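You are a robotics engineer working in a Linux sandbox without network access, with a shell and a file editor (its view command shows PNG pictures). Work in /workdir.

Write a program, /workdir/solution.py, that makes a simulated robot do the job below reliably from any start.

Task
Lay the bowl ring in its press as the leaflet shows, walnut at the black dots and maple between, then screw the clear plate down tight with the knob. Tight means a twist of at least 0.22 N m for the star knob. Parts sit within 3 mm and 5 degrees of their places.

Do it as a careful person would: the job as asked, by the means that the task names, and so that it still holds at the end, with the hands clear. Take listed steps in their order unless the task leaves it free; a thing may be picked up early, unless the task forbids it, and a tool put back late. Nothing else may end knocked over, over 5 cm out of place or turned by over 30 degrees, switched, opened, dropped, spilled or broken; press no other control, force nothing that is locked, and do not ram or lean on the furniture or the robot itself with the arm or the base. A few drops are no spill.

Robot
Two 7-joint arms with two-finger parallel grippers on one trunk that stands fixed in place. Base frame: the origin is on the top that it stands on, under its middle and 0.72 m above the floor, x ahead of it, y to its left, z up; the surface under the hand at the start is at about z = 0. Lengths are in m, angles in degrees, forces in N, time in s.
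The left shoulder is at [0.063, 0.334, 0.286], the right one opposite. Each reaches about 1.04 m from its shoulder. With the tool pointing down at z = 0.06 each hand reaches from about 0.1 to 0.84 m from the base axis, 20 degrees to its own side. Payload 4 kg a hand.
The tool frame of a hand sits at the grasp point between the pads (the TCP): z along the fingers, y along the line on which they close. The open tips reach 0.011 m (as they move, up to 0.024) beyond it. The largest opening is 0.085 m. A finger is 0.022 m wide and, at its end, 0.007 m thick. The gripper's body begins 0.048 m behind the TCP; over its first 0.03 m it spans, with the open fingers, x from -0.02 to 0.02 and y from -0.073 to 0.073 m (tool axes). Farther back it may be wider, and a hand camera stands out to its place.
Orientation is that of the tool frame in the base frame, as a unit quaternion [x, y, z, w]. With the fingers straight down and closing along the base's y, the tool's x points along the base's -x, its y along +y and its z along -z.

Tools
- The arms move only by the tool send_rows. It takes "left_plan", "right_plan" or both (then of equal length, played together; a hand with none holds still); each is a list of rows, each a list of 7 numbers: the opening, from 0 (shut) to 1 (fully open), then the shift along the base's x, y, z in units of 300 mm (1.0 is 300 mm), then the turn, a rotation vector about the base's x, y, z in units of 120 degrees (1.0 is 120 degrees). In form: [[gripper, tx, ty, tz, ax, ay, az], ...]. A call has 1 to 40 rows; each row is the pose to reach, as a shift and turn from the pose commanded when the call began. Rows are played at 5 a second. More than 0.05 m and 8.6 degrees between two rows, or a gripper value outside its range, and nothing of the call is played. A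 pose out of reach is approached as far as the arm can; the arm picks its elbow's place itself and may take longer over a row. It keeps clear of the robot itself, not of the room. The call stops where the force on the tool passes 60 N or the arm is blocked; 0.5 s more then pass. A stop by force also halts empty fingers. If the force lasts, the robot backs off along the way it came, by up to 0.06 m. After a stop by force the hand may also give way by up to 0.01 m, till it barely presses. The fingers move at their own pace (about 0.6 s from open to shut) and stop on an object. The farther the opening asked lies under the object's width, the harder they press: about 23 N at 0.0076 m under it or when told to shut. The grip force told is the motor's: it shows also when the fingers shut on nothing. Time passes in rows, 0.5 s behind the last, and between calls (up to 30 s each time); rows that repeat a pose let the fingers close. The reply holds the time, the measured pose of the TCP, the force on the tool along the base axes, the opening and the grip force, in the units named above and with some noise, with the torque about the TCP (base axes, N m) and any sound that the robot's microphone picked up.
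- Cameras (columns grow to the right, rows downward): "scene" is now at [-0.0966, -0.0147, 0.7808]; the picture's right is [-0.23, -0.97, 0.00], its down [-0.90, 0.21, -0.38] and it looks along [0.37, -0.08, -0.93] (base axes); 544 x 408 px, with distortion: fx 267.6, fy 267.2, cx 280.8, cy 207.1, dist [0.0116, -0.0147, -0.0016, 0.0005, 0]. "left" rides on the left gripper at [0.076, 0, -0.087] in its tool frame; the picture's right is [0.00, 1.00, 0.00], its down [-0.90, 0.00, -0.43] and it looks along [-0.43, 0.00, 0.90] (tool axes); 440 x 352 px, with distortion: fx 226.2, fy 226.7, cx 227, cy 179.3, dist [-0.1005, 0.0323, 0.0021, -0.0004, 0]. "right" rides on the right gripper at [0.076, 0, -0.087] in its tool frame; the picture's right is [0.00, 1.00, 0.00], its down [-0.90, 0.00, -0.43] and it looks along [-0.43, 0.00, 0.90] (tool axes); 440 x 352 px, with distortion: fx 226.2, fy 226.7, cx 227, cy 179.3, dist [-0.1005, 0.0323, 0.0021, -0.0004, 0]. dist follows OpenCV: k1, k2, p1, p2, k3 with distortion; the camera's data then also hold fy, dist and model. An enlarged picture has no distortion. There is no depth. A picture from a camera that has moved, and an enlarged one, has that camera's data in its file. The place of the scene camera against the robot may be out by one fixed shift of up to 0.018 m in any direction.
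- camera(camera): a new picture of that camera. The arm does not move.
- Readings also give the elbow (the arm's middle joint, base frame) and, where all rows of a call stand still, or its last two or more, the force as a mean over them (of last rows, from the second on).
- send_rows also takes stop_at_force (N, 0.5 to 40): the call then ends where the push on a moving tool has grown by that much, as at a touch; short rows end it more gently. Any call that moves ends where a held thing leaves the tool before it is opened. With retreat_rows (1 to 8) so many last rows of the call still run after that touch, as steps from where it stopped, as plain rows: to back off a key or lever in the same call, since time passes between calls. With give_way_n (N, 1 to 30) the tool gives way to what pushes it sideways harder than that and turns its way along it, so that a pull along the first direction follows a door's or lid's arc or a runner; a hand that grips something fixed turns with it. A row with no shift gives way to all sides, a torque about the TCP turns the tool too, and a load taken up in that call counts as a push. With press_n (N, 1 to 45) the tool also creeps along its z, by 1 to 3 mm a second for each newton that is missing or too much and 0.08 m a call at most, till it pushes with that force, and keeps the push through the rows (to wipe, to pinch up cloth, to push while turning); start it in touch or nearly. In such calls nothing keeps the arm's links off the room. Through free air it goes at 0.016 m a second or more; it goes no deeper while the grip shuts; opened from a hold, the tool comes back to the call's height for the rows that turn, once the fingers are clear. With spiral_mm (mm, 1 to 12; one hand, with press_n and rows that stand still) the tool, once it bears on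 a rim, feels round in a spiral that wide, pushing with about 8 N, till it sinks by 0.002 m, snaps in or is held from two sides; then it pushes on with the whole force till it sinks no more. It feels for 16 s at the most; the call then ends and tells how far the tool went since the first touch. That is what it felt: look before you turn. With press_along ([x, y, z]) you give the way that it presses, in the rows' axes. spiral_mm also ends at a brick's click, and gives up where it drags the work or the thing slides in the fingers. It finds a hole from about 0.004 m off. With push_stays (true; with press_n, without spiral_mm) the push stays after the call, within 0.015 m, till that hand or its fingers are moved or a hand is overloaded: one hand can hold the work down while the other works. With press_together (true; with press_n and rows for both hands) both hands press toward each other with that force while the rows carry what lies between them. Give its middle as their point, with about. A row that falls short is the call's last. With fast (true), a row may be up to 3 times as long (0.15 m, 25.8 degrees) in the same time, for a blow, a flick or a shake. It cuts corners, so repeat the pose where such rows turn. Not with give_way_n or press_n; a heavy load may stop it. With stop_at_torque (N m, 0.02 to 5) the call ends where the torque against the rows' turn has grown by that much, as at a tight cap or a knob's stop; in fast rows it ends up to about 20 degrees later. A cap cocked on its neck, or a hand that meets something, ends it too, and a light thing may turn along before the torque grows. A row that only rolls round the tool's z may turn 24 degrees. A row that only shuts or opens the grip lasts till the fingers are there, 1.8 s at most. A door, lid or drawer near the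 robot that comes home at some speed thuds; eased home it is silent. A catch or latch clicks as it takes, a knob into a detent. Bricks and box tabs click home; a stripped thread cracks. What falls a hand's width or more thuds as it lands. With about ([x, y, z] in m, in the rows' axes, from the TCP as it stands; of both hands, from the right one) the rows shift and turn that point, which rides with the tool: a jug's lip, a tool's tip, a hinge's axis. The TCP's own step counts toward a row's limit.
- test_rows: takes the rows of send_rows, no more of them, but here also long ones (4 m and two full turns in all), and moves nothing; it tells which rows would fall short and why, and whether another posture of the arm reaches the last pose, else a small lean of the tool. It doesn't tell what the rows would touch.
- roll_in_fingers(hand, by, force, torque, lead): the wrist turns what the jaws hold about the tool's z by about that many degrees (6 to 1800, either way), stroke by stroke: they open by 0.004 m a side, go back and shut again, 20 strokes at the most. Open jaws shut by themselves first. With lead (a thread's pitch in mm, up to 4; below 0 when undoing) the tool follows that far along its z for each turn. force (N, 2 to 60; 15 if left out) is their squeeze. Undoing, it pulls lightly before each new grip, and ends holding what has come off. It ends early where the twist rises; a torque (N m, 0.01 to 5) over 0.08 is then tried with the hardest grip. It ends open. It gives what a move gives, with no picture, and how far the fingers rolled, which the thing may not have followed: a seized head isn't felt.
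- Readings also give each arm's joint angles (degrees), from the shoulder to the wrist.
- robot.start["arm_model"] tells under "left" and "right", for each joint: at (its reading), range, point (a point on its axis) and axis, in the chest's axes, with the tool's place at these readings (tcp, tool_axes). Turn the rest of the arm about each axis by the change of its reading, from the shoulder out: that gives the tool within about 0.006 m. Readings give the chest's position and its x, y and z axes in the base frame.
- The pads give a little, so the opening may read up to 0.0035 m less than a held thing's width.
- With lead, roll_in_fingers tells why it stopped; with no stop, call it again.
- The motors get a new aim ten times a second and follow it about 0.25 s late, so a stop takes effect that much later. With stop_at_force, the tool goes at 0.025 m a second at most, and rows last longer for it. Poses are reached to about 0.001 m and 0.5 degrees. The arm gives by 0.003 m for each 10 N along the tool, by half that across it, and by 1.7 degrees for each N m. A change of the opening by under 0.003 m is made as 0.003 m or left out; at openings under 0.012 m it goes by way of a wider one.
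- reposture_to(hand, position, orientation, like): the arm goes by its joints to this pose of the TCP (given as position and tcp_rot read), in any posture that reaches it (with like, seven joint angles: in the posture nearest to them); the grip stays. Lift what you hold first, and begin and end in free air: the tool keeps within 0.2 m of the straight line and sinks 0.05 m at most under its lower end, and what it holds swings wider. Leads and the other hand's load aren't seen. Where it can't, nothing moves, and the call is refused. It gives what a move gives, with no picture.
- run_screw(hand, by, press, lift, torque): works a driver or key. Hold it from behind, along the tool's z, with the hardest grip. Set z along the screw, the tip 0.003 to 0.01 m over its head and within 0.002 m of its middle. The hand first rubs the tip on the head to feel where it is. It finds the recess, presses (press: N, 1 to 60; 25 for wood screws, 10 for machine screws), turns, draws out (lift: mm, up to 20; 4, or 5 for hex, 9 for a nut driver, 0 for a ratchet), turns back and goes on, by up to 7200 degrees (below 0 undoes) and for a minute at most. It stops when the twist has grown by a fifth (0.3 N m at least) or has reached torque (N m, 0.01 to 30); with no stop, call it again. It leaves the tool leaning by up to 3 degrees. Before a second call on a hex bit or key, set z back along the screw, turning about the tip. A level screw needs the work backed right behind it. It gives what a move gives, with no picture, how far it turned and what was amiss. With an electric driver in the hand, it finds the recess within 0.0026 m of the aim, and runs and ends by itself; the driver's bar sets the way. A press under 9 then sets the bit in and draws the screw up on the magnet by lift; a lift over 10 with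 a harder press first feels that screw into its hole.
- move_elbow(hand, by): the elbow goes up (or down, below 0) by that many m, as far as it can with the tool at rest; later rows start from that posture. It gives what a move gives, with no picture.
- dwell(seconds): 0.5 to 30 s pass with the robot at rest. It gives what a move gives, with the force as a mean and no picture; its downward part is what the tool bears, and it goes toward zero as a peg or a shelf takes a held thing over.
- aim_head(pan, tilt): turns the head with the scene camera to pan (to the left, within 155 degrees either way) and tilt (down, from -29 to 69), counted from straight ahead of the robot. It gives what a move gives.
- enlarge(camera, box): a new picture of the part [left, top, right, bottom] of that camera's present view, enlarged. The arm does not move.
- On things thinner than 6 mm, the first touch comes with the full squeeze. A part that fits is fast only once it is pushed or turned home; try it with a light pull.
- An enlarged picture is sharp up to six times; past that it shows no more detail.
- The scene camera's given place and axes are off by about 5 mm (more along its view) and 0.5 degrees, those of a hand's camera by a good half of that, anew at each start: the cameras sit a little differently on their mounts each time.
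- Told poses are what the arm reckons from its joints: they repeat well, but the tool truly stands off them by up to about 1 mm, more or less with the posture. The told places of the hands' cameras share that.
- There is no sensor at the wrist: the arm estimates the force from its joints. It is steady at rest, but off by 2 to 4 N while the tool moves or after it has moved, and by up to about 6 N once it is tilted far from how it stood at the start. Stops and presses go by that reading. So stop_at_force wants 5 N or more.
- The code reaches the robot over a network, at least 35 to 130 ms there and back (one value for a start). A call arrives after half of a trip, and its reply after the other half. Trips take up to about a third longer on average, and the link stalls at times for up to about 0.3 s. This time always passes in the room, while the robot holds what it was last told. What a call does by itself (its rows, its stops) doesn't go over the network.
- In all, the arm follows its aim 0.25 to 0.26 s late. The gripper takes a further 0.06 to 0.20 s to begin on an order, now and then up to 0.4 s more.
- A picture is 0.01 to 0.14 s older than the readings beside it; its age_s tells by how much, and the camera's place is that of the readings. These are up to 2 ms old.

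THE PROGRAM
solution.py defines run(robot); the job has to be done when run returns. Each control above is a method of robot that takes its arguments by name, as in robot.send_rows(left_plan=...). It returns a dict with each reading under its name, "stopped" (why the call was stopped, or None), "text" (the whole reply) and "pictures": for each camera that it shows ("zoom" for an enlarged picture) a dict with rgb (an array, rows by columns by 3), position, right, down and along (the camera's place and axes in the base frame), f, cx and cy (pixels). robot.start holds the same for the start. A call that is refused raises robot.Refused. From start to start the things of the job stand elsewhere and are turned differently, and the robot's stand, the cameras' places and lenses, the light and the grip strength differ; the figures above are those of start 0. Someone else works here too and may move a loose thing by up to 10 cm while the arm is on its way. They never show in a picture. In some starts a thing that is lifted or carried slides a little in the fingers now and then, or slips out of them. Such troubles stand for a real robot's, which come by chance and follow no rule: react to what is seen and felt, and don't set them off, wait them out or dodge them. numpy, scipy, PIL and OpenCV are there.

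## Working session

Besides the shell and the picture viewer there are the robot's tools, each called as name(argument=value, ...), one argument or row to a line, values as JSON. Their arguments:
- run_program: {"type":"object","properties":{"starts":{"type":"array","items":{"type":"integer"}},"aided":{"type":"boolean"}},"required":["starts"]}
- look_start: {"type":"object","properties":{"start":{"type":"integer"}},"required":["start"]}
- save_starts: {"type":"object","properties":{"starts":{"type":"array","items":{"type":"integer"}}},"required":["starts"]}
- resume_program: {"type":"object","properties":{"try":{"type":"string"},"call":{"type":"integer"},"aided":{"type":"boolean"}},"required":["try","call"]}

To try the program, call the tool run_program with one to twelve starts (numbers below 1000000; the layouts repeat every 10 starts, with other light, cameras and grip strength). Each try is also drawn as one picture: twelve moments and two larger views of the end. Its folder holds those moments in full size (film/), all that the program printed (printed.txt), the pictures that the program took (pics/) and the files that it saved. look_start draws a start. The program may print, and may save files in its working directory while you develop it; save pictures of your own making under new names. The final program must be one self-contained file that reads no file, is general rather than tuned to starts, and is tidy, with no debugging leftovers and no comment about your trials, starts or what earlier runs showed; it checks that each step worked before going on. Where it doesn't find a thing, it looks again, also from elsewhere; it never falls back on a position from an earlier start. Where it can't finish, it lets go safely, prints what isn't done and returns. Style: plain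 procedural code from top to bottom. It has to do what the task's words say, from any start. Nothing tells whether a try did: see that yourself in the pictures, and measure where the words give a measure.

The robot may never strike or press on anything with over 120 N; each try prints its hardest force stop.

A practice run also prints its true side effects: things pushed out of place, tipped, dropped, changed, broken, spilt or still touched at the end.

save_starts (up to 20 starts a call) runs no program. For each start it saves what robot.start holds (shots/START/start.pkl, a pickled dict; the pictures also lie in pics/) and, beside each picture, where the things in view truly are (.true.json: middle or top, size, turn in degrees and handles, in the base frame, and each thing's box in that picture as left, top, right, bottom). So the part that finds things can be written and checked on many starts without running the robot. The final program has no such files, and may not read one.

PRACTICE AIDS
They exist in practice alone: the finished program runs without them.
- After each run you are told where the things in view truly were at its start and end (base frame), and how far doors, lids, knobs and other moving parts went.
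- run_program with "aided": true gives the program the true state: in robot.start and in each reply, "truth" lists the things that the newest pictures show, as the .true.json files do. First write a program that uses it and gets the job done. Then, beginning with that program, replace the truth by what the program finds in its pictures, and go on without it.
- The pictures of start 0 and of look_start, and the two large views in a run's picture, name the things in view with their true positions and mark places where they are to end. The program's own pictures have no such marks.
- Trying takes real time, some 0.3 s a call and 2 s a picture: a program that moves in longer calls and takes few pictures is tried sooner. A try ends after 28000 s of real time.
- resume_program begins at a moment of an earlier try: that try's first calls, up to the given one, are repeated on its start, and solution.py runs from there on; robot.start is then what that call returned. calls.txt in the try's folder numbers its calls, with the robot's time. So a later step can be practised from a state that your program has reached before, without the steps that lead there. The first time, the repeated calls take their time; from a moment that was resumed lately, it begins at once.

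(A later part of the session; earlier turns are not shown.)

```bash
cd /workdir && cat src/a_head.py src/b_arm.py src/c_move.py
```

```text
"""Lay the segmented bowl ring in its press and screw the clear plate down.

Lengths are in metres, angles in degrees, forces in newtons. A pose is a pair
of a position and a rotation matrix in the base frame.
"""
from collections import Counter
from itertools import combinations, product
from types import SimpleNamespace

import cv2
import numpy as np
from scipy.ndimage import gaussian_filter
from scipy.optimize import least_squares
from scipy.sparse.csgraph import dijkstra
from scipy.spatial.transform import Rotation

# The robot.
SIDE = {"left": 1, "right": -1}
OTHER = {"left": "right", "right": "left"}
SHOULDER = {hand: np.array([0.06, 0.33 * side, 0.2858]) for hand, side in SIDE.items()}
UPPER_ARM, FOREARM, WRIST_TO_TCP = 0.4208, 0.3144, 0.3095
JOINT_LOW = np.array([-165, -118, -165, 14, -165, -110, -165])
JOINT_HIGH = np.array([165, 118, 165, 141, 165, 110, 165])
PARKED = np.array([-90, 10, 0, 103, 0, 67, 0.0])
FULL_OPENING, SHUT = 0.085, 0.013
FINGER_TIP, FINGER_PLAY = 0.024, 0.0065
# Balls (x, y, z, radius) that cover the hand, in its tool frame, and the trunk.
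HAND_BALLS = np.array(
    [[0, 0, z, 0.047] for z in (-0.26, -0.21, -0.16)]
    + [[0, 0, -0.11, 0.043], [0.076, 0, -0.095, 0.028], [-0.05, 0, -0.11, 0.033]]
    + [[0.055, y, -0.165, 0.033] for y in (-0.022, 0.022)]
    + [[0, y, -0.075, 0.032] for y in (-0.042, 0.042)]
    + [[0, y, -0.015, 0.022] for y in (-0.022, 0.022)]
    + [[0, y, 0.012, 0.014] for y in (-0.02, 0.02)])
TRUNK_BALLS = np.array(
    [[0, 0, 0.015, 0.053], [0.045, 0, 0.065, 0.037], [-0.045, 0, 0.09, 0.04],
     [-0.09, 0, 0.11, 0.048], [-0.13, 0, 0.85, 0.13]]
    + [[0.042 - 0.26 * z, 0, z, 0.028] for z in np.arange(0.1, 0.76, 0.04)])

# The bench.
BENCH_HALF_WIDTH, BENCH_DEPTH = 0.58, 0.86
LEAFLET_HALF_WIDTH, LEAFLET_HEIGHT, LEAFLET_DEPTH, LEAFLET_LEAN = 0.21, 0.265, 0.195, 28.7
SHELF_DEPTH, SHELF_UNDERSIDE = 0.155, 0.55
# The least heights at which the tool travels and at which a held part is carried.
HOVER, CARRY = 0.125, 0.098
PITCHES = (0, 13, 26, 39, 52)
# Thresholds on the tints, against the blue top, of wood and brass and of red plastic.
WARM, RED = 0.44, 0.25

# The press.
BOARD_HALF, BOARD_TOP, FENCE_TOP, ROD_TOP = 0.095, 0.018, 0.025, 0.074
DOT_CIRCLE, DOT_RADIUS, SLOT_CIRCLE = 0.072, 0.0044, 0.04975
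RING_TOP, PLATE_TOP, BOSS_TOP = 0.04, 0.05, 0.068
# How far outside its slot a segment is first put down.
OVER_FENCE = 0.005
SCAN_HALF, SCAN_HEIGHT = 0.125, 0.1
KNOB_WIDTH, THREAD_PITCH_MM = 0.043, 1.25
# In N m: the 0.22 that count as tight, and a margin for the error of the arm's estimate.
TIGHTEN_TO = 0.22 + 0.18
WOODS, LIGHT_KINDS = ("walnut", "maple"), ("maple", "plate")
CLUTTER_CELL, BENCH_CELL = 0.002, 0.005
MISHAPS_PER_STEP = 15
NO_POINTS, NO_BALLS = np.zeros((0, 3)), np.zeros((0, 4))


class Trouble(Exception):
    """A step did not work."""


class NoWay(Trouble):
    """The robot could not begin what was asked."""


# ---------------------------------------------------------------- geometry

def turn(axes, angles):
    return Rotation.from_euler(axes, angles, degrees=True).as_matrix()


def level(heading):
    """Horizontal unit vector."""
    return np.array([np.cos(np.radians(heading)), np.sin(np.radians(heading)), 0.0])


def heading_of(vector):
    return np.degrees(np.arctan2(vector[1], vector[0]))


def wrap(angle, period=360):
    return (angle + period / 2) % period - period / 2


def up(height):
    return np.array([0.0, 0.0, height])


def apart(one, other):
    """Distance as seen from above."""
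    return np.linalg.norm((one - other)[..., :2], axis=-1)


def tool_axes(closing, pitch=0):
    """Fingers that close along a direction and point down, or lean so that the camera rises."""
    down = closing[2] * closing - up(1)
    down /= np.linalg.norm(down)
    return np.c_[np.cross(closing, down), closing, down] @ turn("Y", pitch)


# ---------------------------------------------------------------- arm planning

def arm_chain(hand, joints):
    """Elbow, wrist, TCP and tool axes for each row of joint angles."""
    q = np.atleast_2d(joints) * np.array([-1, 0, 1, 0, 1, 0, 1]) * SIDE[hand]
    q[:, 1::2] = np.atleast_2d(joints)[:, 1::2]
    q[:, 6] += 180
    axes = turn("ZY", q[:, :2])
    elbow = SHOULDER[hand] + UPPER_ARM * axes[:, :, 2]
    axes = axes @ turn("ZY", q[:, 2:4])
    wrist = elbow + FOREARM * axes[:, :, 2]
    axes = axes @ turn("ZYZ", q[:, 4:])
    return elbow, wrist, wrist + WRIST_TO_TCP * axes[:, :, 2], axes


def solve_arm(hand, position, axes, swivel):
    """Joint angles for a tool pose, the elbow swung aside by swivel; None out of reach."""
    reach = position - WRIST_TO_TCP * axes[:, 2] - SHOULDER[hand]
    length = np.linalg.norm(reach)
    if not 0.24 < length < UPPER_ARM + FOREARM:
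        return None
    line = reach / length
    over = up(1) - line[2] * line
    over /= np.linalg.norm(over)
    out = level(swivel)[0] * over + level(swivel)[1] * np.cross(over, line)
    part = (UPPER_ARM ** 2 - FOREARM ** 2 + length ** 2) / (2 * length)
    upper = part * line + np.sqrt(UPPER_ARM ** 2 - part ** 2) * out
    frame, q = np.eye(3), []
    for link, near in ((upper, heading_of(reach)), (reach - upper, 0), (axes[:, 2], 0)):
        link = frame.T @ link
        twist, bend = heading_of(link), heading_of([link[2], np.hypot(link[0], link[1])])
        if abs(wrap(twist - near)) > 90:
            twist, bend = wrap(twist + 180), -bend
        q += [twist, bend]
        frame = frame @ turn("ZY", [twist, bend])
    q = np.array(q + [heading_of(-frame.T @ axes[:, 0])])
    q[::2] *= SIDE[hand] * np.array([-1, 1, 1, 1])
    return q if np.all((q > JOINT_LOW) & (q < JOINT_HIGH)) else None


def column_balls(hand):
    return np.array([[*SHOULDER[hand][:2], z, 0.05 if z < 0.25 else 0.065]
                     for z in np.linspace(0.03, 0.286, 8)])


def arm_balls(hand, joints, tool_balls):
    """Centres and radii of balls that cover the moving links; the hand's come last."""
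    elbow, wrist, tcp, axes = arm_chain(hand, joints)
    links = [SHOULDER[hand] + t * (elbow - SHOULDER[hand]) for t in np.linspace(0.2, 1, 7)]
    links += [elbow + t * (wrist - elbow) for t in np.linspace(0.2, 1, 5)]
    tool = tcp[:, None] + np.einsum("nij,kj->nki", axes, tool_balls[:, :3])
    radii = [0.052] * 6 + [0.065] + [0.047] * 4 + [0.056] + list(tool_balls[:, 3])
    return np.concatenate([np.stack(links, 1), tool], 1), np.array(radii)


def ball_gap(centres, radii, balls):
    gaps = np.linalg.norm(centres[:, :, None] - balls[:, :3], axis=3) - balls[:, 3]
    return (gaps.min(2) - radii).min(1)


def clearance(job, hand, joints, other_joints=None):
    """Least distance of the arm from the room and the rest of the robot, for each posture."""
    tool_balls = np.vstack([HAND_BALLS, job.load])
    centres, radii = arm_balls(hand, joints, tool_balls)
    other = OTHER[hand]
    if other_joints is None:
        other_joints = job.reading[other + "_joint angles"]
    theirs, their_radii = arm_balls(other, other_joints, HAND_BALLS)
    robot = np.vstack([TRUNK_BALLS, column_balls(other), np.c_[theirs[0], their_radii]])
    rod = np.array([[*job.press[:2], ROD_TOP - 0.005, 0.005], [*job.press[:2], PLATE_TOP, 0.02]])
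    tool = np.arange(len(radii) - len(tool_balls), len(radii))
    body = tool[tool_balls[:, 2] < -0.05]
    floor = np.where(np.abs(centres - job.press)[..., :2].max(2) < BOARD_HALF + 0.01, RING_TOP, 0)
    gaps = [ball_gap(centres, radii, robot),
            ball_gap(centres[:, tool], radii[tool], column_balls(hand)),
            ball_gap(centres[:, body], radii[body] - 0.012, rod[:1 + job.plate_on]),
            (centres[..., 2] - radii - floor)[:, body].min(1)]
    z = centres[..., 2]
    to_wall = (job.wall.middle - centres) @ job.wall.normal
    room = np.minimum(to_wall, np.maximum(to_wall - SHELF_DEPTH, SHELF_UNDERSIDE - z))
    offset = centres - job.leaflet.middle
    behind = offset @ job.leaflet.normal
    aside = np.abs(offset @ np.cross(up(1), job.leaflet.normal))
    face = z * level(LEAFLET_LEAN)[1] - behind * level(LEAFLET_LEAN)[0]
    leaflet = np.max([face, z - LEAFLET_HEIGHT, aside - job.leaflet.half_width,
                      behind - LEAFLET_DEPTH], axis=0)
    gaps.append((np.minimum(room, leaflet) - radii).min(1))
    return np.min(gaps, axis=0)


def best_posture(job, hand, positions, axes):
    """A near posture that serves for all positions, and its cost.

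    The elbow should be high, the arm well clear of everything and the wrist not bent backward.
    """
    best = (None, np.inf)
    for swivel in (0, -12, 12, -25, 25, -40, 40, -55, 55):
        cost = abs(swivel) / 25
        if cost >= best[1]:
            break
        joints = [solve_arm(hand, position, axes, swivel) for position in np.atleast_2d(positions)]
        if all(q is not None for q in joints) and np.ptp(joints, axis=0).max() < 45:
            gap = clearance(job, hand, np.array(joints), PARKED).min()
            cost += 150 * max(0, 0.025 - gap) + 4 * (joints[0][5] < 10)
            cost += np.abs(joints[0] - job.reading[hand + "_joint angles"]).max() / 300
            if gap > 0.004 and cost < best[1]:
                best = (joints[0], cost)
    return best


def leg_is_clear(job, hand, start, end, margin, floor):
    """Whether the straight way between two postures, joint by joint, is free."""
    steps = np.linspace(0, 1, 3 + int(np.abs(end - start).max() / 2.5))[:, None]
    joints = start + steps * (end - start)
    _, _, tcp, axes = arm_chain(hand, joints)
    load = tcp[:, 2:] + axes[:, 2] @ job.load[:, :3].T - job.load[:, 3]
    bow = np.linalg.norm(tcp - tcp[0] - steps * (tcp[-1] - tcp[0]), axis=1).max()
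    lowest = max(floor, min(tcp[0, 2], tcp[-1, 2]) - 0.035)
    if bow > 0.13 or tcp[:, 2].min() < lowest or np.any(load < 0.04):
        return False
    gaps = clearance(job, hand, joints)
    away = np.minimum(steps, 1 - steps)[:, 0] * np.abs(end - start).max()
    return bool(np.all(gaps >= np.minimum(0.015, margin + away * 0.0005)))


def random_waypoint(job, hand, start, goal):
    """A posture with the tool down, somewhere on the way, or one that unfolds from either end."""
    random = job.random
    share = random.choice([0, 1, random.random()])
    if random.random() < 0.25:
        q = (start, goal)[round(share)] + random.normal(0, 8, 7)
        q[1] -= random.uniform(0, 30)
        q[3:6] += random.random(3) * (PARKED - q)[3:6]
        return np.clip(q, JOINT_LOW + 3, JOINT_HIGH - 3)
    ends = arm_chain(hand, np.array([start, goal]))[2]
    position = ends[0] + share * (ends[1] - ends[0]) + random.normal(0, 0.1, 3)
    position[2] = random.uniform(HOVER + 0.012, 0.3)
    axes = tool_axes(level(heading_of(position - SHOULDER[hand]) - 90))
    q = solve_arm(hand, position, axes, random.normal(0, 22))
    if q is not None:
        q[6] = start[6] + random.random() * (goal[6] - start[6])
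    return q


def plan_route(job, hand, goal, roundabout):
    """Postures that lead from the present one to the goal, found on a random road map."""
    nodes = [np.array(job.reading[hand + "_joint angles"], float), goal]
    ends = arm_chain(hand, np.array(nodes))[2]
    margin = min(0.015, clearance(job, hand, np.array(nodes)).min() - 0.004)
    floor = min(HOVER + 0.012, ends[:, 2].min()) - 0.01
    checked = {(0, 1): False} if roundabout else {}
    for count in (2, 30, 70, 140):
        while len(nodes) < count:
            q = random_waypoint(job, hand, *nodes[:2])
            if q is not None and clearance(job, hand, q)[0] > 0.02:
                if arm_chain(hand, q)[2][0, 2] > HOVER + 0.012:
                    nodes.append(q)
        steps = np.abs(np.array(nodes)[:, None] - np.array(nodes))
        costs = steps.max(2) + 0.2 * steps.sum(2) + 15
        while True:
            for (i, j), clear in checked.items():
                if not clear:
                    costs[i, j] = costs[j, i] = 0
            before = dijkstra(costs, indices=1, return_predecessors=True)[1]
            if before[0] < 0:
                break
            path = [0]
            while path[-1] != 1:
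                path.append(int(before[path[-1]]))
            legs = list(zip(path, path[1:]))
            for i, j in legs:
                if (i, j) not in checked:
                    checked[i, j] = leg_is_clear(job, hand, nodes[i], nodes[j], margin, floor)
            if all(checked[leg] for leg in legs):
                return [nodes[i] for i in path[1:]]
    raise NoWay(f"the {hand} arm has no clear way")


# ---------------------------------------------------------------- moving

def tool_pose(job, hand):
    return (np.array(job.reading[hand + "_position"]),
            Rotation.from_quat(job.reading[hand + "_tcp_rot"]).as_matrix())


def call(job, control, **arguments):
    try:
        return getattr(job.robot, control)(**arguments)
    except job.robot.Refused as refusal:
        raise NoWay(f"{control} was refused: {refusal}")


def command(job, hand, control, aim=None, **arguments):
    """Call a control that moves a hand; keep the readings and the pose that it now aims at."""
    if control != "send_rows":
        arguments["hand"] = hand
    reply = call(job, control, **arguments)
    job.reading.update(reply)
    stopped = reply["stopped"]
    job.aim[hand] = tool_pose(job, hand) if aim is None or stopped else aim
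    guarded = any(key.startswith(("stop_at", "press_n", "torque")) for key in arguments)
    if stopped and ("left the tool" in stopped or not guarded):
        raise Trouble(stopped)
    return reply


def travel(job, hand, goal):
    """Go through free air to a posture; where the arm refuses a way, look for another."""
    if goal is None:
        raise Trouble(f"the {hand} arm cannot reach there")
    for attempt in range(5):
        try:
            for q in plan_route(job, hand, goal, roundabout=attempt > 0):
                (position,), (axes,) = arm_chain(hand, q)[2:]
                command(job, hand, "reposture_to", (position, axes), position=position.tolist(),
                        orientation=Rotation.from_matrix(axes).as_quat().tolist(), like=q.tolist())
            return
        except NoWay:
            continue
    raise Trouble(f"the {hand} arm has no clear way")


def play(job, hand, shifts, twists, aim=None, **options):
    """Play rows of shifts and turns from the commanded pose."""
    opening = np.full(len(shifts), job.opening[hand] / FULL_OPENING)
    options[hand + "_plan"] = np.c_[opening, shifts / 0.3, twists / 120].tolist()
    return command(job, hand, "send_rows", aim, **options)


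def move(job, hand, position, axes=None, rest=0, **options):
    """Move the tool in a straight line."""
    start, start_axes = job.aim[hand]
    axes = start_axes if axes is None else axes
    shift = position - start
    twist = Rotation.from_matrix(axes @ start_axes.T).as_rotvec(degrees=True)
    count = int(max(np.linalg.norm(shift) / 0.02, np.linalg.norm(twist) / 6) + 1)
    shares = np.minimum(np.arange(1, count + rest + 1) / count, 1)[:, None]
    reply = play(job, hand, shares * shift, shares * twist, (position, axes), **options)
    if reply["stopped"]:
        share = (job.aim[hand][0] - start) @ shift / (shift @ shift)
        job.aim[hand] = (start + share * shift, axes)
    return reply


def set_opening(job, hand, width):
    job.opening[hand] = width
    move(job, hand, job.aim[hand][0], rest=2)
    return job.reading[hand + "_width"]


def park(job, hand):
    """Swing an arm out to its side, away from the work."""
    if np.abs(job.reading[hand + "_joint angles"] - PARKED).max() > 10:
        travel(job, hand, PARKED)


def posture_over(job, hand, point, height, pitches=(0, 20, 40), headings=range(0, 360, 30)):
    """A near and easy posture with the tool aimed at a point from that far above, or None."""
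    best = (None, np.inf)
    for pitch, heading in product(pitches, headings):
        if pitch / 8 < best[1]:
            axes = tool_axes(level(heading), pitch)
            q, cost = best_posture(job, hand, point - height * axes[:, 2], axes)
            best = min(best, (q, cost + pitch / 8), key=lambda option: option[1])
    return best[0]
```

```bash
cd /workdir && cat src/d_see.py src/e_parts.py
```

```text
# ---------------------------------------------------------------- pictures

def project(picture, points):
    """Pixels at which points of the base frame show."""
    offset = np.asarray(points, float) - picture["position"]
    depth = np.maximum(offset @ picture["along"], 1e-3)
    x, y = offset @ picture["right"] / depth, offset @ picture["down"] / depth
    if "dist" in picture:
        k1, k2, p1, p2, k3 = picture["dist"]
        r2 = np.minimum(x * x + y * y, 2.5)
        gain = 1 + r2 * (k1 + r2 * (k2 + r2 * k3))
        x, y = (x * gain + 2 * p1 * x * y + p2 * (r2 + 2 * x * x),
                y * gain + 2 * p2 * x * y + p1 * (r2 + 2 * y * y))
    return np.stack([picture["f"] * x + picture["cx"],
                     picture.get("fy", picture["f"]) * y + picture["cy"]], -1)


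def sample(image, pixels):
    """An image's values at a grid of pixels; NaN outside it."""
    pixels = np.clip(pixels, -9999, 9999).astype(np.float32)
    return cv2.remap(image.astype(np.float32), pixels[..., 0], pixels[..., 1], cv2.INTER_LINEAR,
                     borderValue=(np.nan,) * 4)


def remounted(picture, error):
    """The picture with its camera shifted and turned by a mounting error, in its own axes."""
    axes = np.c_[picture["right"], picture["down"], picture["along"]]
    right, down, along = (axes @ Rotation.from_rotvec(error[3:]).as_matrix()).T
    return dict(picture, position=picture["position"] + axes @ error[:3],
                right=right, down=down, along=along)


def take_picture(job, camera, target=None, radius=None):
    """A whole picture, or one enlarged to show that radius around a target."""
    if target is None:
        picture = call(job, "camera", camera=camera)["pictures"][camera]
    else:
        lens = camera_now(job, camera)
        height, width = lens["rgb"].shape[:2]
        half = lens["f"] * radius / ((target - lens["position"]) @ lens["along"])
        half = np.minimum(half * np.array([width / height, 1]), [width / 2, height / 2])
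        middle = np.clip(project(lens, target), half, np.array([width, height]) - half)
        box = np.clip(np.r_[middle - half, middle + half], 0, [width, height] * 2)
        picture = call(job, "enlarge", camera=camera, box=box.round().tolist())["pictures"]["zoom"]
    picture = remounted(picture, job.mount_error[camera])
    if camera != "scene":
        picture["fingers"] = finger_mask(job, camera, picture)
    return picture


def finger_mask(job, hand, picture):
    """The pixels of a hand camera's picture that its own fingers cover."""
    half = job.reading[hand + "_width"] / 2
    tip = FINGER_TIP - 0.012 * (2 * half / FULL_OPENING) ** 3
    finger = [(half, tip), (half + 0.007, tip), (half + 0.02, tip - 0.03), (half + 0.03, -0.05),
              (half, tip - 0.04)]
    palm = finger[2:] + [(0, -0.05), (0, -0.04)]
    bodies = [np.array([[x, side * y, z] for y, z in outline for x in (-0.018, 0.012)])
              for side in (1, -1) for outline in (finger, palm)]
    return np.any([fill_outline(picture, placed(body, tool_pose(job, hand))) for body in bodies], 0)


def camera_now(job, camera):
    """The data of a camera as it stands, worked out from an earlier picture."""
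    lens = job.lens[camera]
    if camera == "scene":
        return lens
    position, axes = tool_pose(job, camera)
    return dict(lens, position=position + axes @ lens["position"],
                **{key: axes @ lens[key] for key in ("right", "down", "along")})


def ground_grid(middle, half_x, half_y, cell):
    """A level grid of points; rows run along x, columns along y."""
    x, y = np.meshgrid(np.arange(-half_x, half_x, cell), np.arange(-half_y, half_y, cell),
                       indexing="ij")
    return middle + np.stack([x, y, np.zeros_like(x)], -1)


def disc(size):
    return cv2.getStructuringElement(cv2.MORPH_ELLIPSE, (size, size))


def tints(rgb):
    """Red over blue, red over green and brightness, as logarithms."""
    red, green, blue = np.moveaxis(np.log(rgb.astype(np.float32) + 4), 2, 0)
    overexposed = rgb[..., 0] > 247
    red = np.where(overexposed, np.maximum(red, green + 0.8 * (green - blue)), red)
    return np.stack([red - blue, red - green, green], -1)


def tints_against_bench(picture):
    """The picture's tints less those of the blue bench top, which cancels the light's cast."""
    image = tints(picture["rgb"])
    pixels = image.reshape(-1, 3)
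    pixels = pixels[pixels[:, 2] > np.percentile(pixels[:, 2], 20)]
    blue = pixels[pixels[:, 0] < np.percentile(pixels[:, 0], 4) + 0.17]
    return image - np.median(blue, axis=0)


def fill_outline(picture, points):
    """Mask of the pixels that a convex body covers."""
    mask = np.zeros(picture["rgb"].shape[:2], np.uint8)
    pixels = np.clip(project(picture, points), -3000, 3000)
    return cv2.fillConvexPoly(mask, cv2.convexHull((pixels * 8).round().astype(np.int32)), 1,
                              shift=3) > 0


def prism(outline, *heights):
    return np.array([[x, y, z] for z in heights for x, y in outline])


def polygon(radius, corners, first=0.0):
    return [radius * level(first + 360 * k / corners)[:2] for k in range(corners)]


def placed(points, pose):
    return pose[0] + points @ pose[1].T


# ---------------------------------------------------------------- the room and the press

def strongest_line(points, length):
    """The line across the view, of at most that length, which most points lie on."""
    best = (0, None)
    for heading in np.arange(-30, 30.1, 1.0):
        ahead, aside = points @ level(heading), points @ level(heading + 90)
        for distance in np.unique((ahead / 0.004).round()) * 0.004:
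            on = np.sort(aside[np.abs(ahead - distance) < 0.005])
            if len(on) > best[0]:
                counts = np.searchsorted(on, on + length) - np.arange(len(on))
                first = int(counts.argmax())
                if counts[first] > best[0]:
                    best = (counts[first], (heading, distance, on[first:first + counts[first]]))
    if best[0] < 30:
        return None
    heading, distance, on = best[1]
    middle = distance * level(heading) + (on[0] + on[-1]) / 2 * level(heading + 90)
    return SimpleNamespace(middle=middle, normal=level(heading), half_width=length - np.ptp(on) / 2)


def find_room(picture):
    """The wall and the foot of the leaflet: where the blue bench top ends, away from the robot."""
    grid = ground_grid(np.array([0.65, 0, 0]), 0.4, 0.9, 0.005)
    view = sample(tints_against_bench(picture), project(picture, grid))
    blue = (view[..., 0] < 0.2) & (view[..., 2] > -0.8)
    ends = blue[:-11] & blue[2:-9] & blue[3:-8] & ~blue[4:-7] & ~blue[5:-6]
    white = (view[5:-6, :, 0] < 0.55) & (view[5:-6, :, 2] > 0.3)
    wood = view[11:, :, 0] > 0.65
    points = grid[2:-9]
    return strongest_line(points[ends & wood & ~white], 2.0), \
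        strongest_line(points[ends & white], 2 * LEAFLET_HALF_WIDTH + 0.01)


def find_press(picture):
    """The middle of the press: a white hub and a white fence on a yellow board."""
    cell = 0.004
    grid = ground_grid(np.array([0.25, 0, FENCE_TOP]), 0.45, 0.7, cell)
    warm = np.nan_to_num(sample(tints_against_bench(picture), project(picture, grid))[..., 0])
    radius = apart(ground_grid(np.zeros(3), 0.102, 0.102, cell), -cell / 2)
    bands = [cv2.filter2D(warm, -1, band / band.sum(), borderType=cv2.BORDER_CONSTANT)
             for band in (np.float32((radius > a) & (radius < b))
                          for a, b in ((0, 0.03), (0.042, 0.06), (0.069, 0.079), (0.087, 0.096)))]
    score = np.minimum(bands[1], bands[3]) - np.maximum(bands[0], bands[2])
    best = np.unravel_index(score.argmax(), score.shape)
    return grid[best] * [1, 1, 0] if score[best] > 0.15 else None


def find_dots(picture, middle):
    """The places of the four black dots on the fence, in their order; None if unseen."""
    cell = 0.0007
    grid = ground_grid(middle + up(FENCE_TOP), 0.12, 0.12, cell)
    view = sample(picture["rgb"].max(2), project(picture, grid))
    view = np.nan_to_num(view, nan=np.nanmedian(view))
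    around = cv2.morphologyEx(view, cv2.MORPH_CLOSE, disc(19))
    dark = cv2.GaussianBlur(1 - view / np.maximum(around, 1), (0, 0), 3)
    peaks = (dark == cv2.dilate(dark, np.ones((15, 15)))) & (dark > 0.4)
    peaks &= np.abs(apart(grid, middle) - DOT_CIRCLE) < 0.04
    spots = []
    for row, column in np.argwhere(peaks):
        window = np.s_[max(row - 9, 0):row + 10, max(column - 9, 0):column + 10]
        weight = np.clip((0.7 - view[window] / around[row, column]) / 0.3, 0, 1)
        if 0.5 < weight.sum() * cell ** 2 / (np.pi * DOT_RADIUS ** 2) < 1.6:
            spots.append(np.tensordot(weight, grid[window], 2) / weight.sum())
    for four in combinations(spots, 4):
        centre = np.mean(four, axis=0)
        four = np.array(sorted(four, key=lambda spot: heading_of(spot - centre)))
        headings = np.array([heading_of(spot - centre) for spot in four]) - 90 * np.arange(4)
        if np.ptp(headings) < 3 and np.allclose(np.linalg.norm(four - centre, axis=1),
                                                DOT_CIRCLE, atol=0.004):
            return four
    return None


# ---------------------------------------------------------------- the loose parts

def shape_of(kind):
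    """The body of a part that the fingers take: a prism about the part's origin.

    A segment's x points at its long side. Depth is how far the finger tips go
    past the origin; the foot is what the part stands on.
    """
    if kind == "plate":
        return SimpleNamespace(outline=polygon(0.0177, 24), half=0.009, depth=0.005, radius=0.071,
                               foot=prism(polygon(0.071, 12), -0.019), period=10)
    if kind == "knob":
        star = [(0.0201 + 0.0016 * np.cos(np.radians(6 * a))) * level(a)[:2]
                for a in range(0, 360, 10)]
        foot = np.vstack([prism(polygon(0.0087, 12), -0.0165), prism(polygon(0.0215, 12), -0.0065)])
        return SimpleNamespace(outline=star, half=0.0065, depth=0.008, radius=0.022, foot=foot,
                               period=60)
    trapezoid = [(0.014, -0.026), (0.014, 0.026), (-0.014, 0.0144), (-0.014, -0.0144)]
    return SimpleNamespace(outline=trapezoid, half=0.011, depth=0.001, radius=0.03,
                           foot=prism(trapezoid, -0.011), period=360)


def rest_height(kind, axes):
    """How high a part's origin is when it touches a level top, turned like that."""
    return -(np.vstack([corners_of(kind), shape_of(kind).foot]) @ axes[2]).min()


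def corners_of(kind):
    shape = shape_of(kind)
    return prism(shape.outline, -shape.half, shape.half)


def press_pose(job):
    return job.press, turn("Z", job.press_heading)


def press_mask(job, picture):
    press = press_pose(job)
    board = prism(polygon(np.sqrt(2) * (BOARD_HALF + 0.001), 4, 45), 0, BOARD_TOP)
    ring = prism(polygon(0.07, 8, 22.5), BOARD_TOP, BOARD_TOP + 0.022)
    return fill_outline(picture, placed(board, press)) | fill_outline(picture, placed(ring, press))


def redness(tint):
    return tint[..., 1] - 0.4 * tint[..., 0]


def glow(tint):
    """How unlike the bench and the robot a tint is; even under a sheen, walnut stays reddish."""
    return tint[..., 0] + np.clip(2.5 * (redness(tint) - 0.03), 0, 0.15)


def red_patches(view, cell):
    """Where a view from above is red, or is the collar amid the red."""
    size = 2 * round(0.011 / cell) + 1
    return cv2.morphologyEx(np.uint8(redness(view) > RED), cv2.MORPH_CLOSE, disc(size)) > 0


def wood_of(tint):
    return "walnut" if redness(tint) - 0.04 * tint[2] > 0.045 else "maple"


def kind_of(tint):
    """The part that has these tints against the bench."""
    if redness(tint) > RED:
        return "knob"
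    is_brass = tint[0] > 0.76 and tint[0] - 0.3 * tint[2] > 0.68
    return "plate" if is_brass and wood_of(tint) == "maple" else wood_of(tint)


def beyond_leaflet(job, points):
    """Which points lie over or under the leaflet."""
    offset = points - job.leaflet.middle
    return (offset @ job.leaflet.normal > 0) & (
        np.abs(offset @ np.cross(up(1), job.leaflet.normal)) < job.leaflet.half_width)


def spot_parts(job, picture):
    """The loose parts that a picture shows on the bench: rough place, likely kind, and light."""
    cell = 0.002
    grid = ground_grid(np.array([0.25, 0, 0.014]), 0.55, 0.9, cell)
    pixels = project(picture, grid)
    view = cv2.GaussianBlur(sample(tints_against_bench(picture), pixels), (0, 0), 0.7)
    hidden = beyond_leaflet(job, grid) | ~(sample(press_mask(job, picture), pixels) < 0.5)
    to_wall = (job.wall.middle - grid) @ job.wall.normal
    hidden |= (to_wall < 0.02) | (to_wall > BENCH_DEPTH)
    hidden |= np.abs((grid - job.press) @ np.cross(up(1), job.wall.normal)) > BENCH_HALF_WIDTH
    unseen = ~(sample(picture.get("fingers", picture["rgb"][..., 0] < 0), pixels) < 0.5)
    warm = (glow(view) > WARM) & (view[..., 2] > -1.5) | red_patches(view, cell)
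    solid = cv2.morphologyEx(np.uint8(warm & ~hidden & ~unseen), cv2.MORPH_OPEN, disc(7))
    count, labels, boxes, _ = cv2.connectedComponentsWithStats(solid)
    spots = []
    for label in range(1, count):
        left, top, wide, high, area = boxes[label]
        if not 3.5e-4 < area * cell ** 2 < 7e-3 or max(wide, high) * cell > 0.14:
            continue
        window = np.s_[max(top - 12, 0):top + high + 12, max(left - 12, 0):left + wide + 12]
        blob = np.uint8(labels[window] == label)
        if np.sum(cv2.dilate(blob, disc(3)) & unseen[window]) > 4:
            continue
        around = view[window][(cv2.dilate(blob, disc(21)) > cv2.dilate(blob, disc(7)))
                              & ~hidden[window] & ~unseen[window]]
        bench = around[around[:, 0] < 0.2]
        on_bench = len(bench) > 0.25 * len(around)
        light = np.array([0, 0, 0.5 * np.median(bench[:, 2]) if on_bench else 0])
        points, colours = grid[window][blob > 0], view[window][blob > 0] - light
        lengthwise = np.linalg.svd(points - points.mean(0), full_matrices=False)[0][:, 0]
        pieces = max(1, round(area * cell ** 2 / 1.8e-3))
        for piece in np.array_split(np.argsort(lengthwise), pieces):
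            tint = np.median(colours[piece], axis=0)
            kind = kind_of(tint)
            on_plate = kind in LIGHT_KINDS and np.mean(around[:, 0] < WARM) > 0.7
            if (on_bench or on_plate) and tint[2] > -1.1:
                position = points[piece].mean(0)
                spots.append(SimpleNamespace(kind=kind, position=position, light=light))
    return spots


def match_outline(job, picture, kind, near):
    """For each way of resting, the pose near a place whose outline best covers a part's tint."""
    cell, height = 0.001, 0.014
    grid = ground_grid(near * [1, 1, 0] + up(height), 0.06, 0.06, cell)
    pixels = project(picture, grid)
    view = sample(tints_against_bench(picture), pixels)
    votes = np.clip((glow(view) - WARM + 0.08) / 0.1, -1, 1)
    votes[redness(view) > RED] = -1
    votes[~(view[..., 2] > -1.6)] = -0.1
    if kind == "knob":
        votes = 2 * np.float32(red_patches(view, cell)) - 1
    votes[~(sample(press_mask(job, picture), pixels) < 0.5)] = -0.1
    votes = np.nan_to_num(votes)
    eye, matches = picture["position"], []
    for rest in rests_of(kind):
        best = SimpleNamespace(score=-np.inf)
        origin = grid[60, 60] * [1, 1, 0] + up(rest_height(kind, rest))
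        for heading in range(0, shape_of(kind).period if abs(rest[2, 2]) > 0.99 else 360, 10):
            pose = (origin, turn("Z", heading) @ rest)
            corners = placed(corners_of(kind), pose)
            flat = eye + (corners - eye) * (height - eye[2]) / (corners[:, 2:] - eye[2])
            outline = ((flat - grid[15, 15])[:, 1::-1] / cell * 8).round().astype(np.int32)
            body = cv2.fillConvexPoly(np.zeros((91, 91), np.float32), cv2.convexHull(outline), 1,
                                      shift=3)
            template = body - 0.5 * (cv2.dilate(body, disc(7)) - body)
            scores = cv2.matchTemplate(votes, template, cv2.TM_CCORR)
            row, column = np.unravel_index(scores.argmax(), scores.shape)
            if scores[row, column] > best.score:
                best = SimpleNamespace(
                    kind=kind, score=scores[row, column], axes=pose[1],
                    position=origin + cell * np.array([row - 15, column - 15, 0]),
                    cover=np.mean(votes[row:row + 91, column:column + 91][body > 0] > 0))
        matches.append(best)
    return matches


def visible_edges(kind, pose, eye):
    """Points on the edges that show from the eye, and the edges' directions, in part axes."""
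    shape, corners = shape_of(kind), corners_of(kind)
    eye, count = (eye - pose[0]) @ pose[1], len(shape.outline)
    after = (np.arange(count) + 1) % count
    normals = np.cross(corners[after] - corners[:count], up(1))
    facing = np.sum(normals * (eye - corners[:count]), axis=1) > 0
    edges = []
    for i, j in enumerate(after):
        if facing[i] or eye[2] < -shape.half:
            edges.append(corners[[i, j]])
        if facing[i] or eye[2] > shape.half:
            edges.append(corners[[count + i, count + j]])
        if facing[i] != facing[j] or (count == 4 and facing[i]):
            edges.append(corners[[j, count + j]])
    if kind == "plate":
        hole = prism(polygon(0.0043, 16), shape.half, shape.half)
        edges += [hole[[i, i + 1]] for i in range(16)]
    points, directions = [], []
    for start, end in edges:
        pieces = 1 + int(np.linalg.norm(end - start) / 0.0025)
        points += [start + (k + 0.5) / pieces * (end - start) for k in range(pieces)]
        directions += [(end - start) / np.linalg.norm(end - start)] * pieces
    return np.array(points), np.array(directions)


def fit_edges(picture, kind, pose, slides, hinge, reach):
    """Slide a part along two directions and turn it about an axis till its edges fit the picture.

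    Gives the pose and a measure of the fit between 0 and 1.
    """
    log = np.log(picture["rgb"].astype(np.float32) + 15)
    colours = np.stack([log.mean(2), 1.5 * (log[..., 0] - log[..., 2]),
                        2.5 * (log[..., 0] + log[..., 2] - 2 * log[..., 1]) / 2], -1)
    scale = picture["f"] / ((pose[0] - picture["position"]) @ picture["along"])
    step = min(0.001, reach / 3)
    while step > 0.00008:
        blur = max(0.9, 0.5 * step * scale)
        smooth = cv2.GaussianBlur(colours, (0, 0), blur)
        slope_v, slope_u = np.gradient(smooth * 2.5 * blur, axis=(0, 1))
        points, directions = visible_edges(kind, pose, picture["position"])
        offsets = np.arange(-round(reach / step), round(reach / step) + 1) * step
        trials = np.stack(np.meshgrid(offsets, offsets, offsets), -1).reshape(-1, 3)
        positions = pose[0] + trials[:, :2] @ np.array(slides)
        all_axes = Rotation.from_rotvec(trials[:, 2:] / 0.028 * hinge).as_matrix() @ pose[1]
        pixels, ahead = (project(picture, positions[:, None] + p @ all_axes.transpose(0, 2, 1))
                         for p in (points, points + 0.001 * directions))
        along = ahead - pixels
        along /= np.linalg.norm(along, axis=2, keepdims=True) + 1e-9
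        across = sample(slope_u, pixels) * along[..., 1:] - sample(slope_v, pixels) * along[..., :1]
        contrast = np.nan_to_num(np.linalg.norm(across, axis=2))
        scores = np.mean(contrast / (contrast + 0.2), axis=1)
        best = int(scores.argmax())
        pose, reach, step = (positions[best], all_axes[best]), 1.6 * step, 0.4 * step
    return pose, scores[best]


def rests_of(kind):
    """The ways in which a part can rest on a level top, the proper one first."""
    if kind in WOODS:
        return [np.eye(3)] + [turn("YZ", [90, -face]) for face in (0, 180, 112.5)]
    if kind == "knob":
        return [np.eye(3), turn("Y", 180)] + [turn("YZ", [tilt, spin]) for tilt in (38, 90)
                                              for spin in (0, 20, 40)]
    return [np.eye(3)]


def knob_likeness(picture, pose):
    """How well the red star and the dark collar, posed like that, agree with the picture."""
    rim = np.array(shape_of("knob").outline)
    lobes = [np.vstack([np.roll(rim, 3 - k, axis=0)[:7], [0, 0]]) for k in range(0, len(rim), 6)]
    star = np.any([fill_outline(picture, placed(prism(lobe, -0.0065, 0.0065), pose))
                   for lobe in lobes], axis=0)
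    collar = fill_outline(picture, placed(prism(polygon(0.0087, 12), -0.0165, -0.0065), pose))
    if (picture["position"] - pose[0]) @ pose[1][:, 2] < -0.0065:
        star &= ~collar
    collar &= ~star
    image = tints_against_bench(picture)
    is_red = (redness(image) > RED) & fill_outline(picture, placed(2 * corners_of("knob"), pose))
    is_grey = ((image[..., 0] > 0.15) | (image[..., 2] < -0.5)) & ~is_red
    wrong = np.sum(star != is_red) + 0.5 * (np.sum(collar & ~is_grey) - np.sum(collar & is_grey))
    return 1 - wrong / max(is_red.sum(), 1)


def is_level(part):
    return part.axes[2, 2] > 0.995


def locate_part(job, picture, spot):
    """The kind and exact pose of a part that was spotted in a picture; None if no shape fits."""
    kinds = LIGHT_KINDS if spot.kind in LIGHT_KINDS else [spot.kind]
    matches = sum((match_outline(job, picture, kind, spot.position) for kind in kinds), [])
    enough = 0.8 * max(match.score for match in matches)
    matches = [match for match in matches if match.cover > 0.7 and match.score > enough]
    for part in matches:
        pose = (part.position, part.axes)
        pose, part.fit = fit_edges(picture, part.kind, pose, np.eye(3)[:2], up(1), 0.004)
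        if part.kind == "knob":
            for hinge, reach in ((pose[1][:, 2], 0.005), (up(1), 0.002)):
                pose, part.fit = fit_edges(picture, "knob", pose, np.eye(3)[:2], hinge, reach)
            part.fit *= knob_likeness(picture, pose)
        part.position, part.axes = pose
        part.fit += 0.03 * is_level(part) - 0.05 * (part.kind != spot.kind)
    if not matches:
        return None
    part = max(matches, key=lambda match: match.fit)
    part.others = [(m.kind, round(float(m.fit), 2)) for m in matches if m is not part]  #DEV
    image, pose = tints_against_bench(picture), (part.position, part.axes)
    core, own = (fill_outline(picture, placed(scale * corners_of(part.kind), pose))
                 for scale in (0.8, 1.15))
    if not core.any():
        return None
    if part.kind in WOODS:
        part.kind = wood_of(np.median(image[core], axis=0) - spot.light)
    grid = ground_grid(part.position * [1, 1, 0] + up(BOARD_TOP), 0.06, 0.06, CLUTTER_CELL)
    pixels = project(picture, grid)
    view = sample(image, pixels)
    own |= picture.get("fingers", False)
    part.clutter = grid[(view[..., 0] > WARM) & (view[..., 2] > -1.1) & (sample(own, pixels) < 0.5)]
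    return part
```

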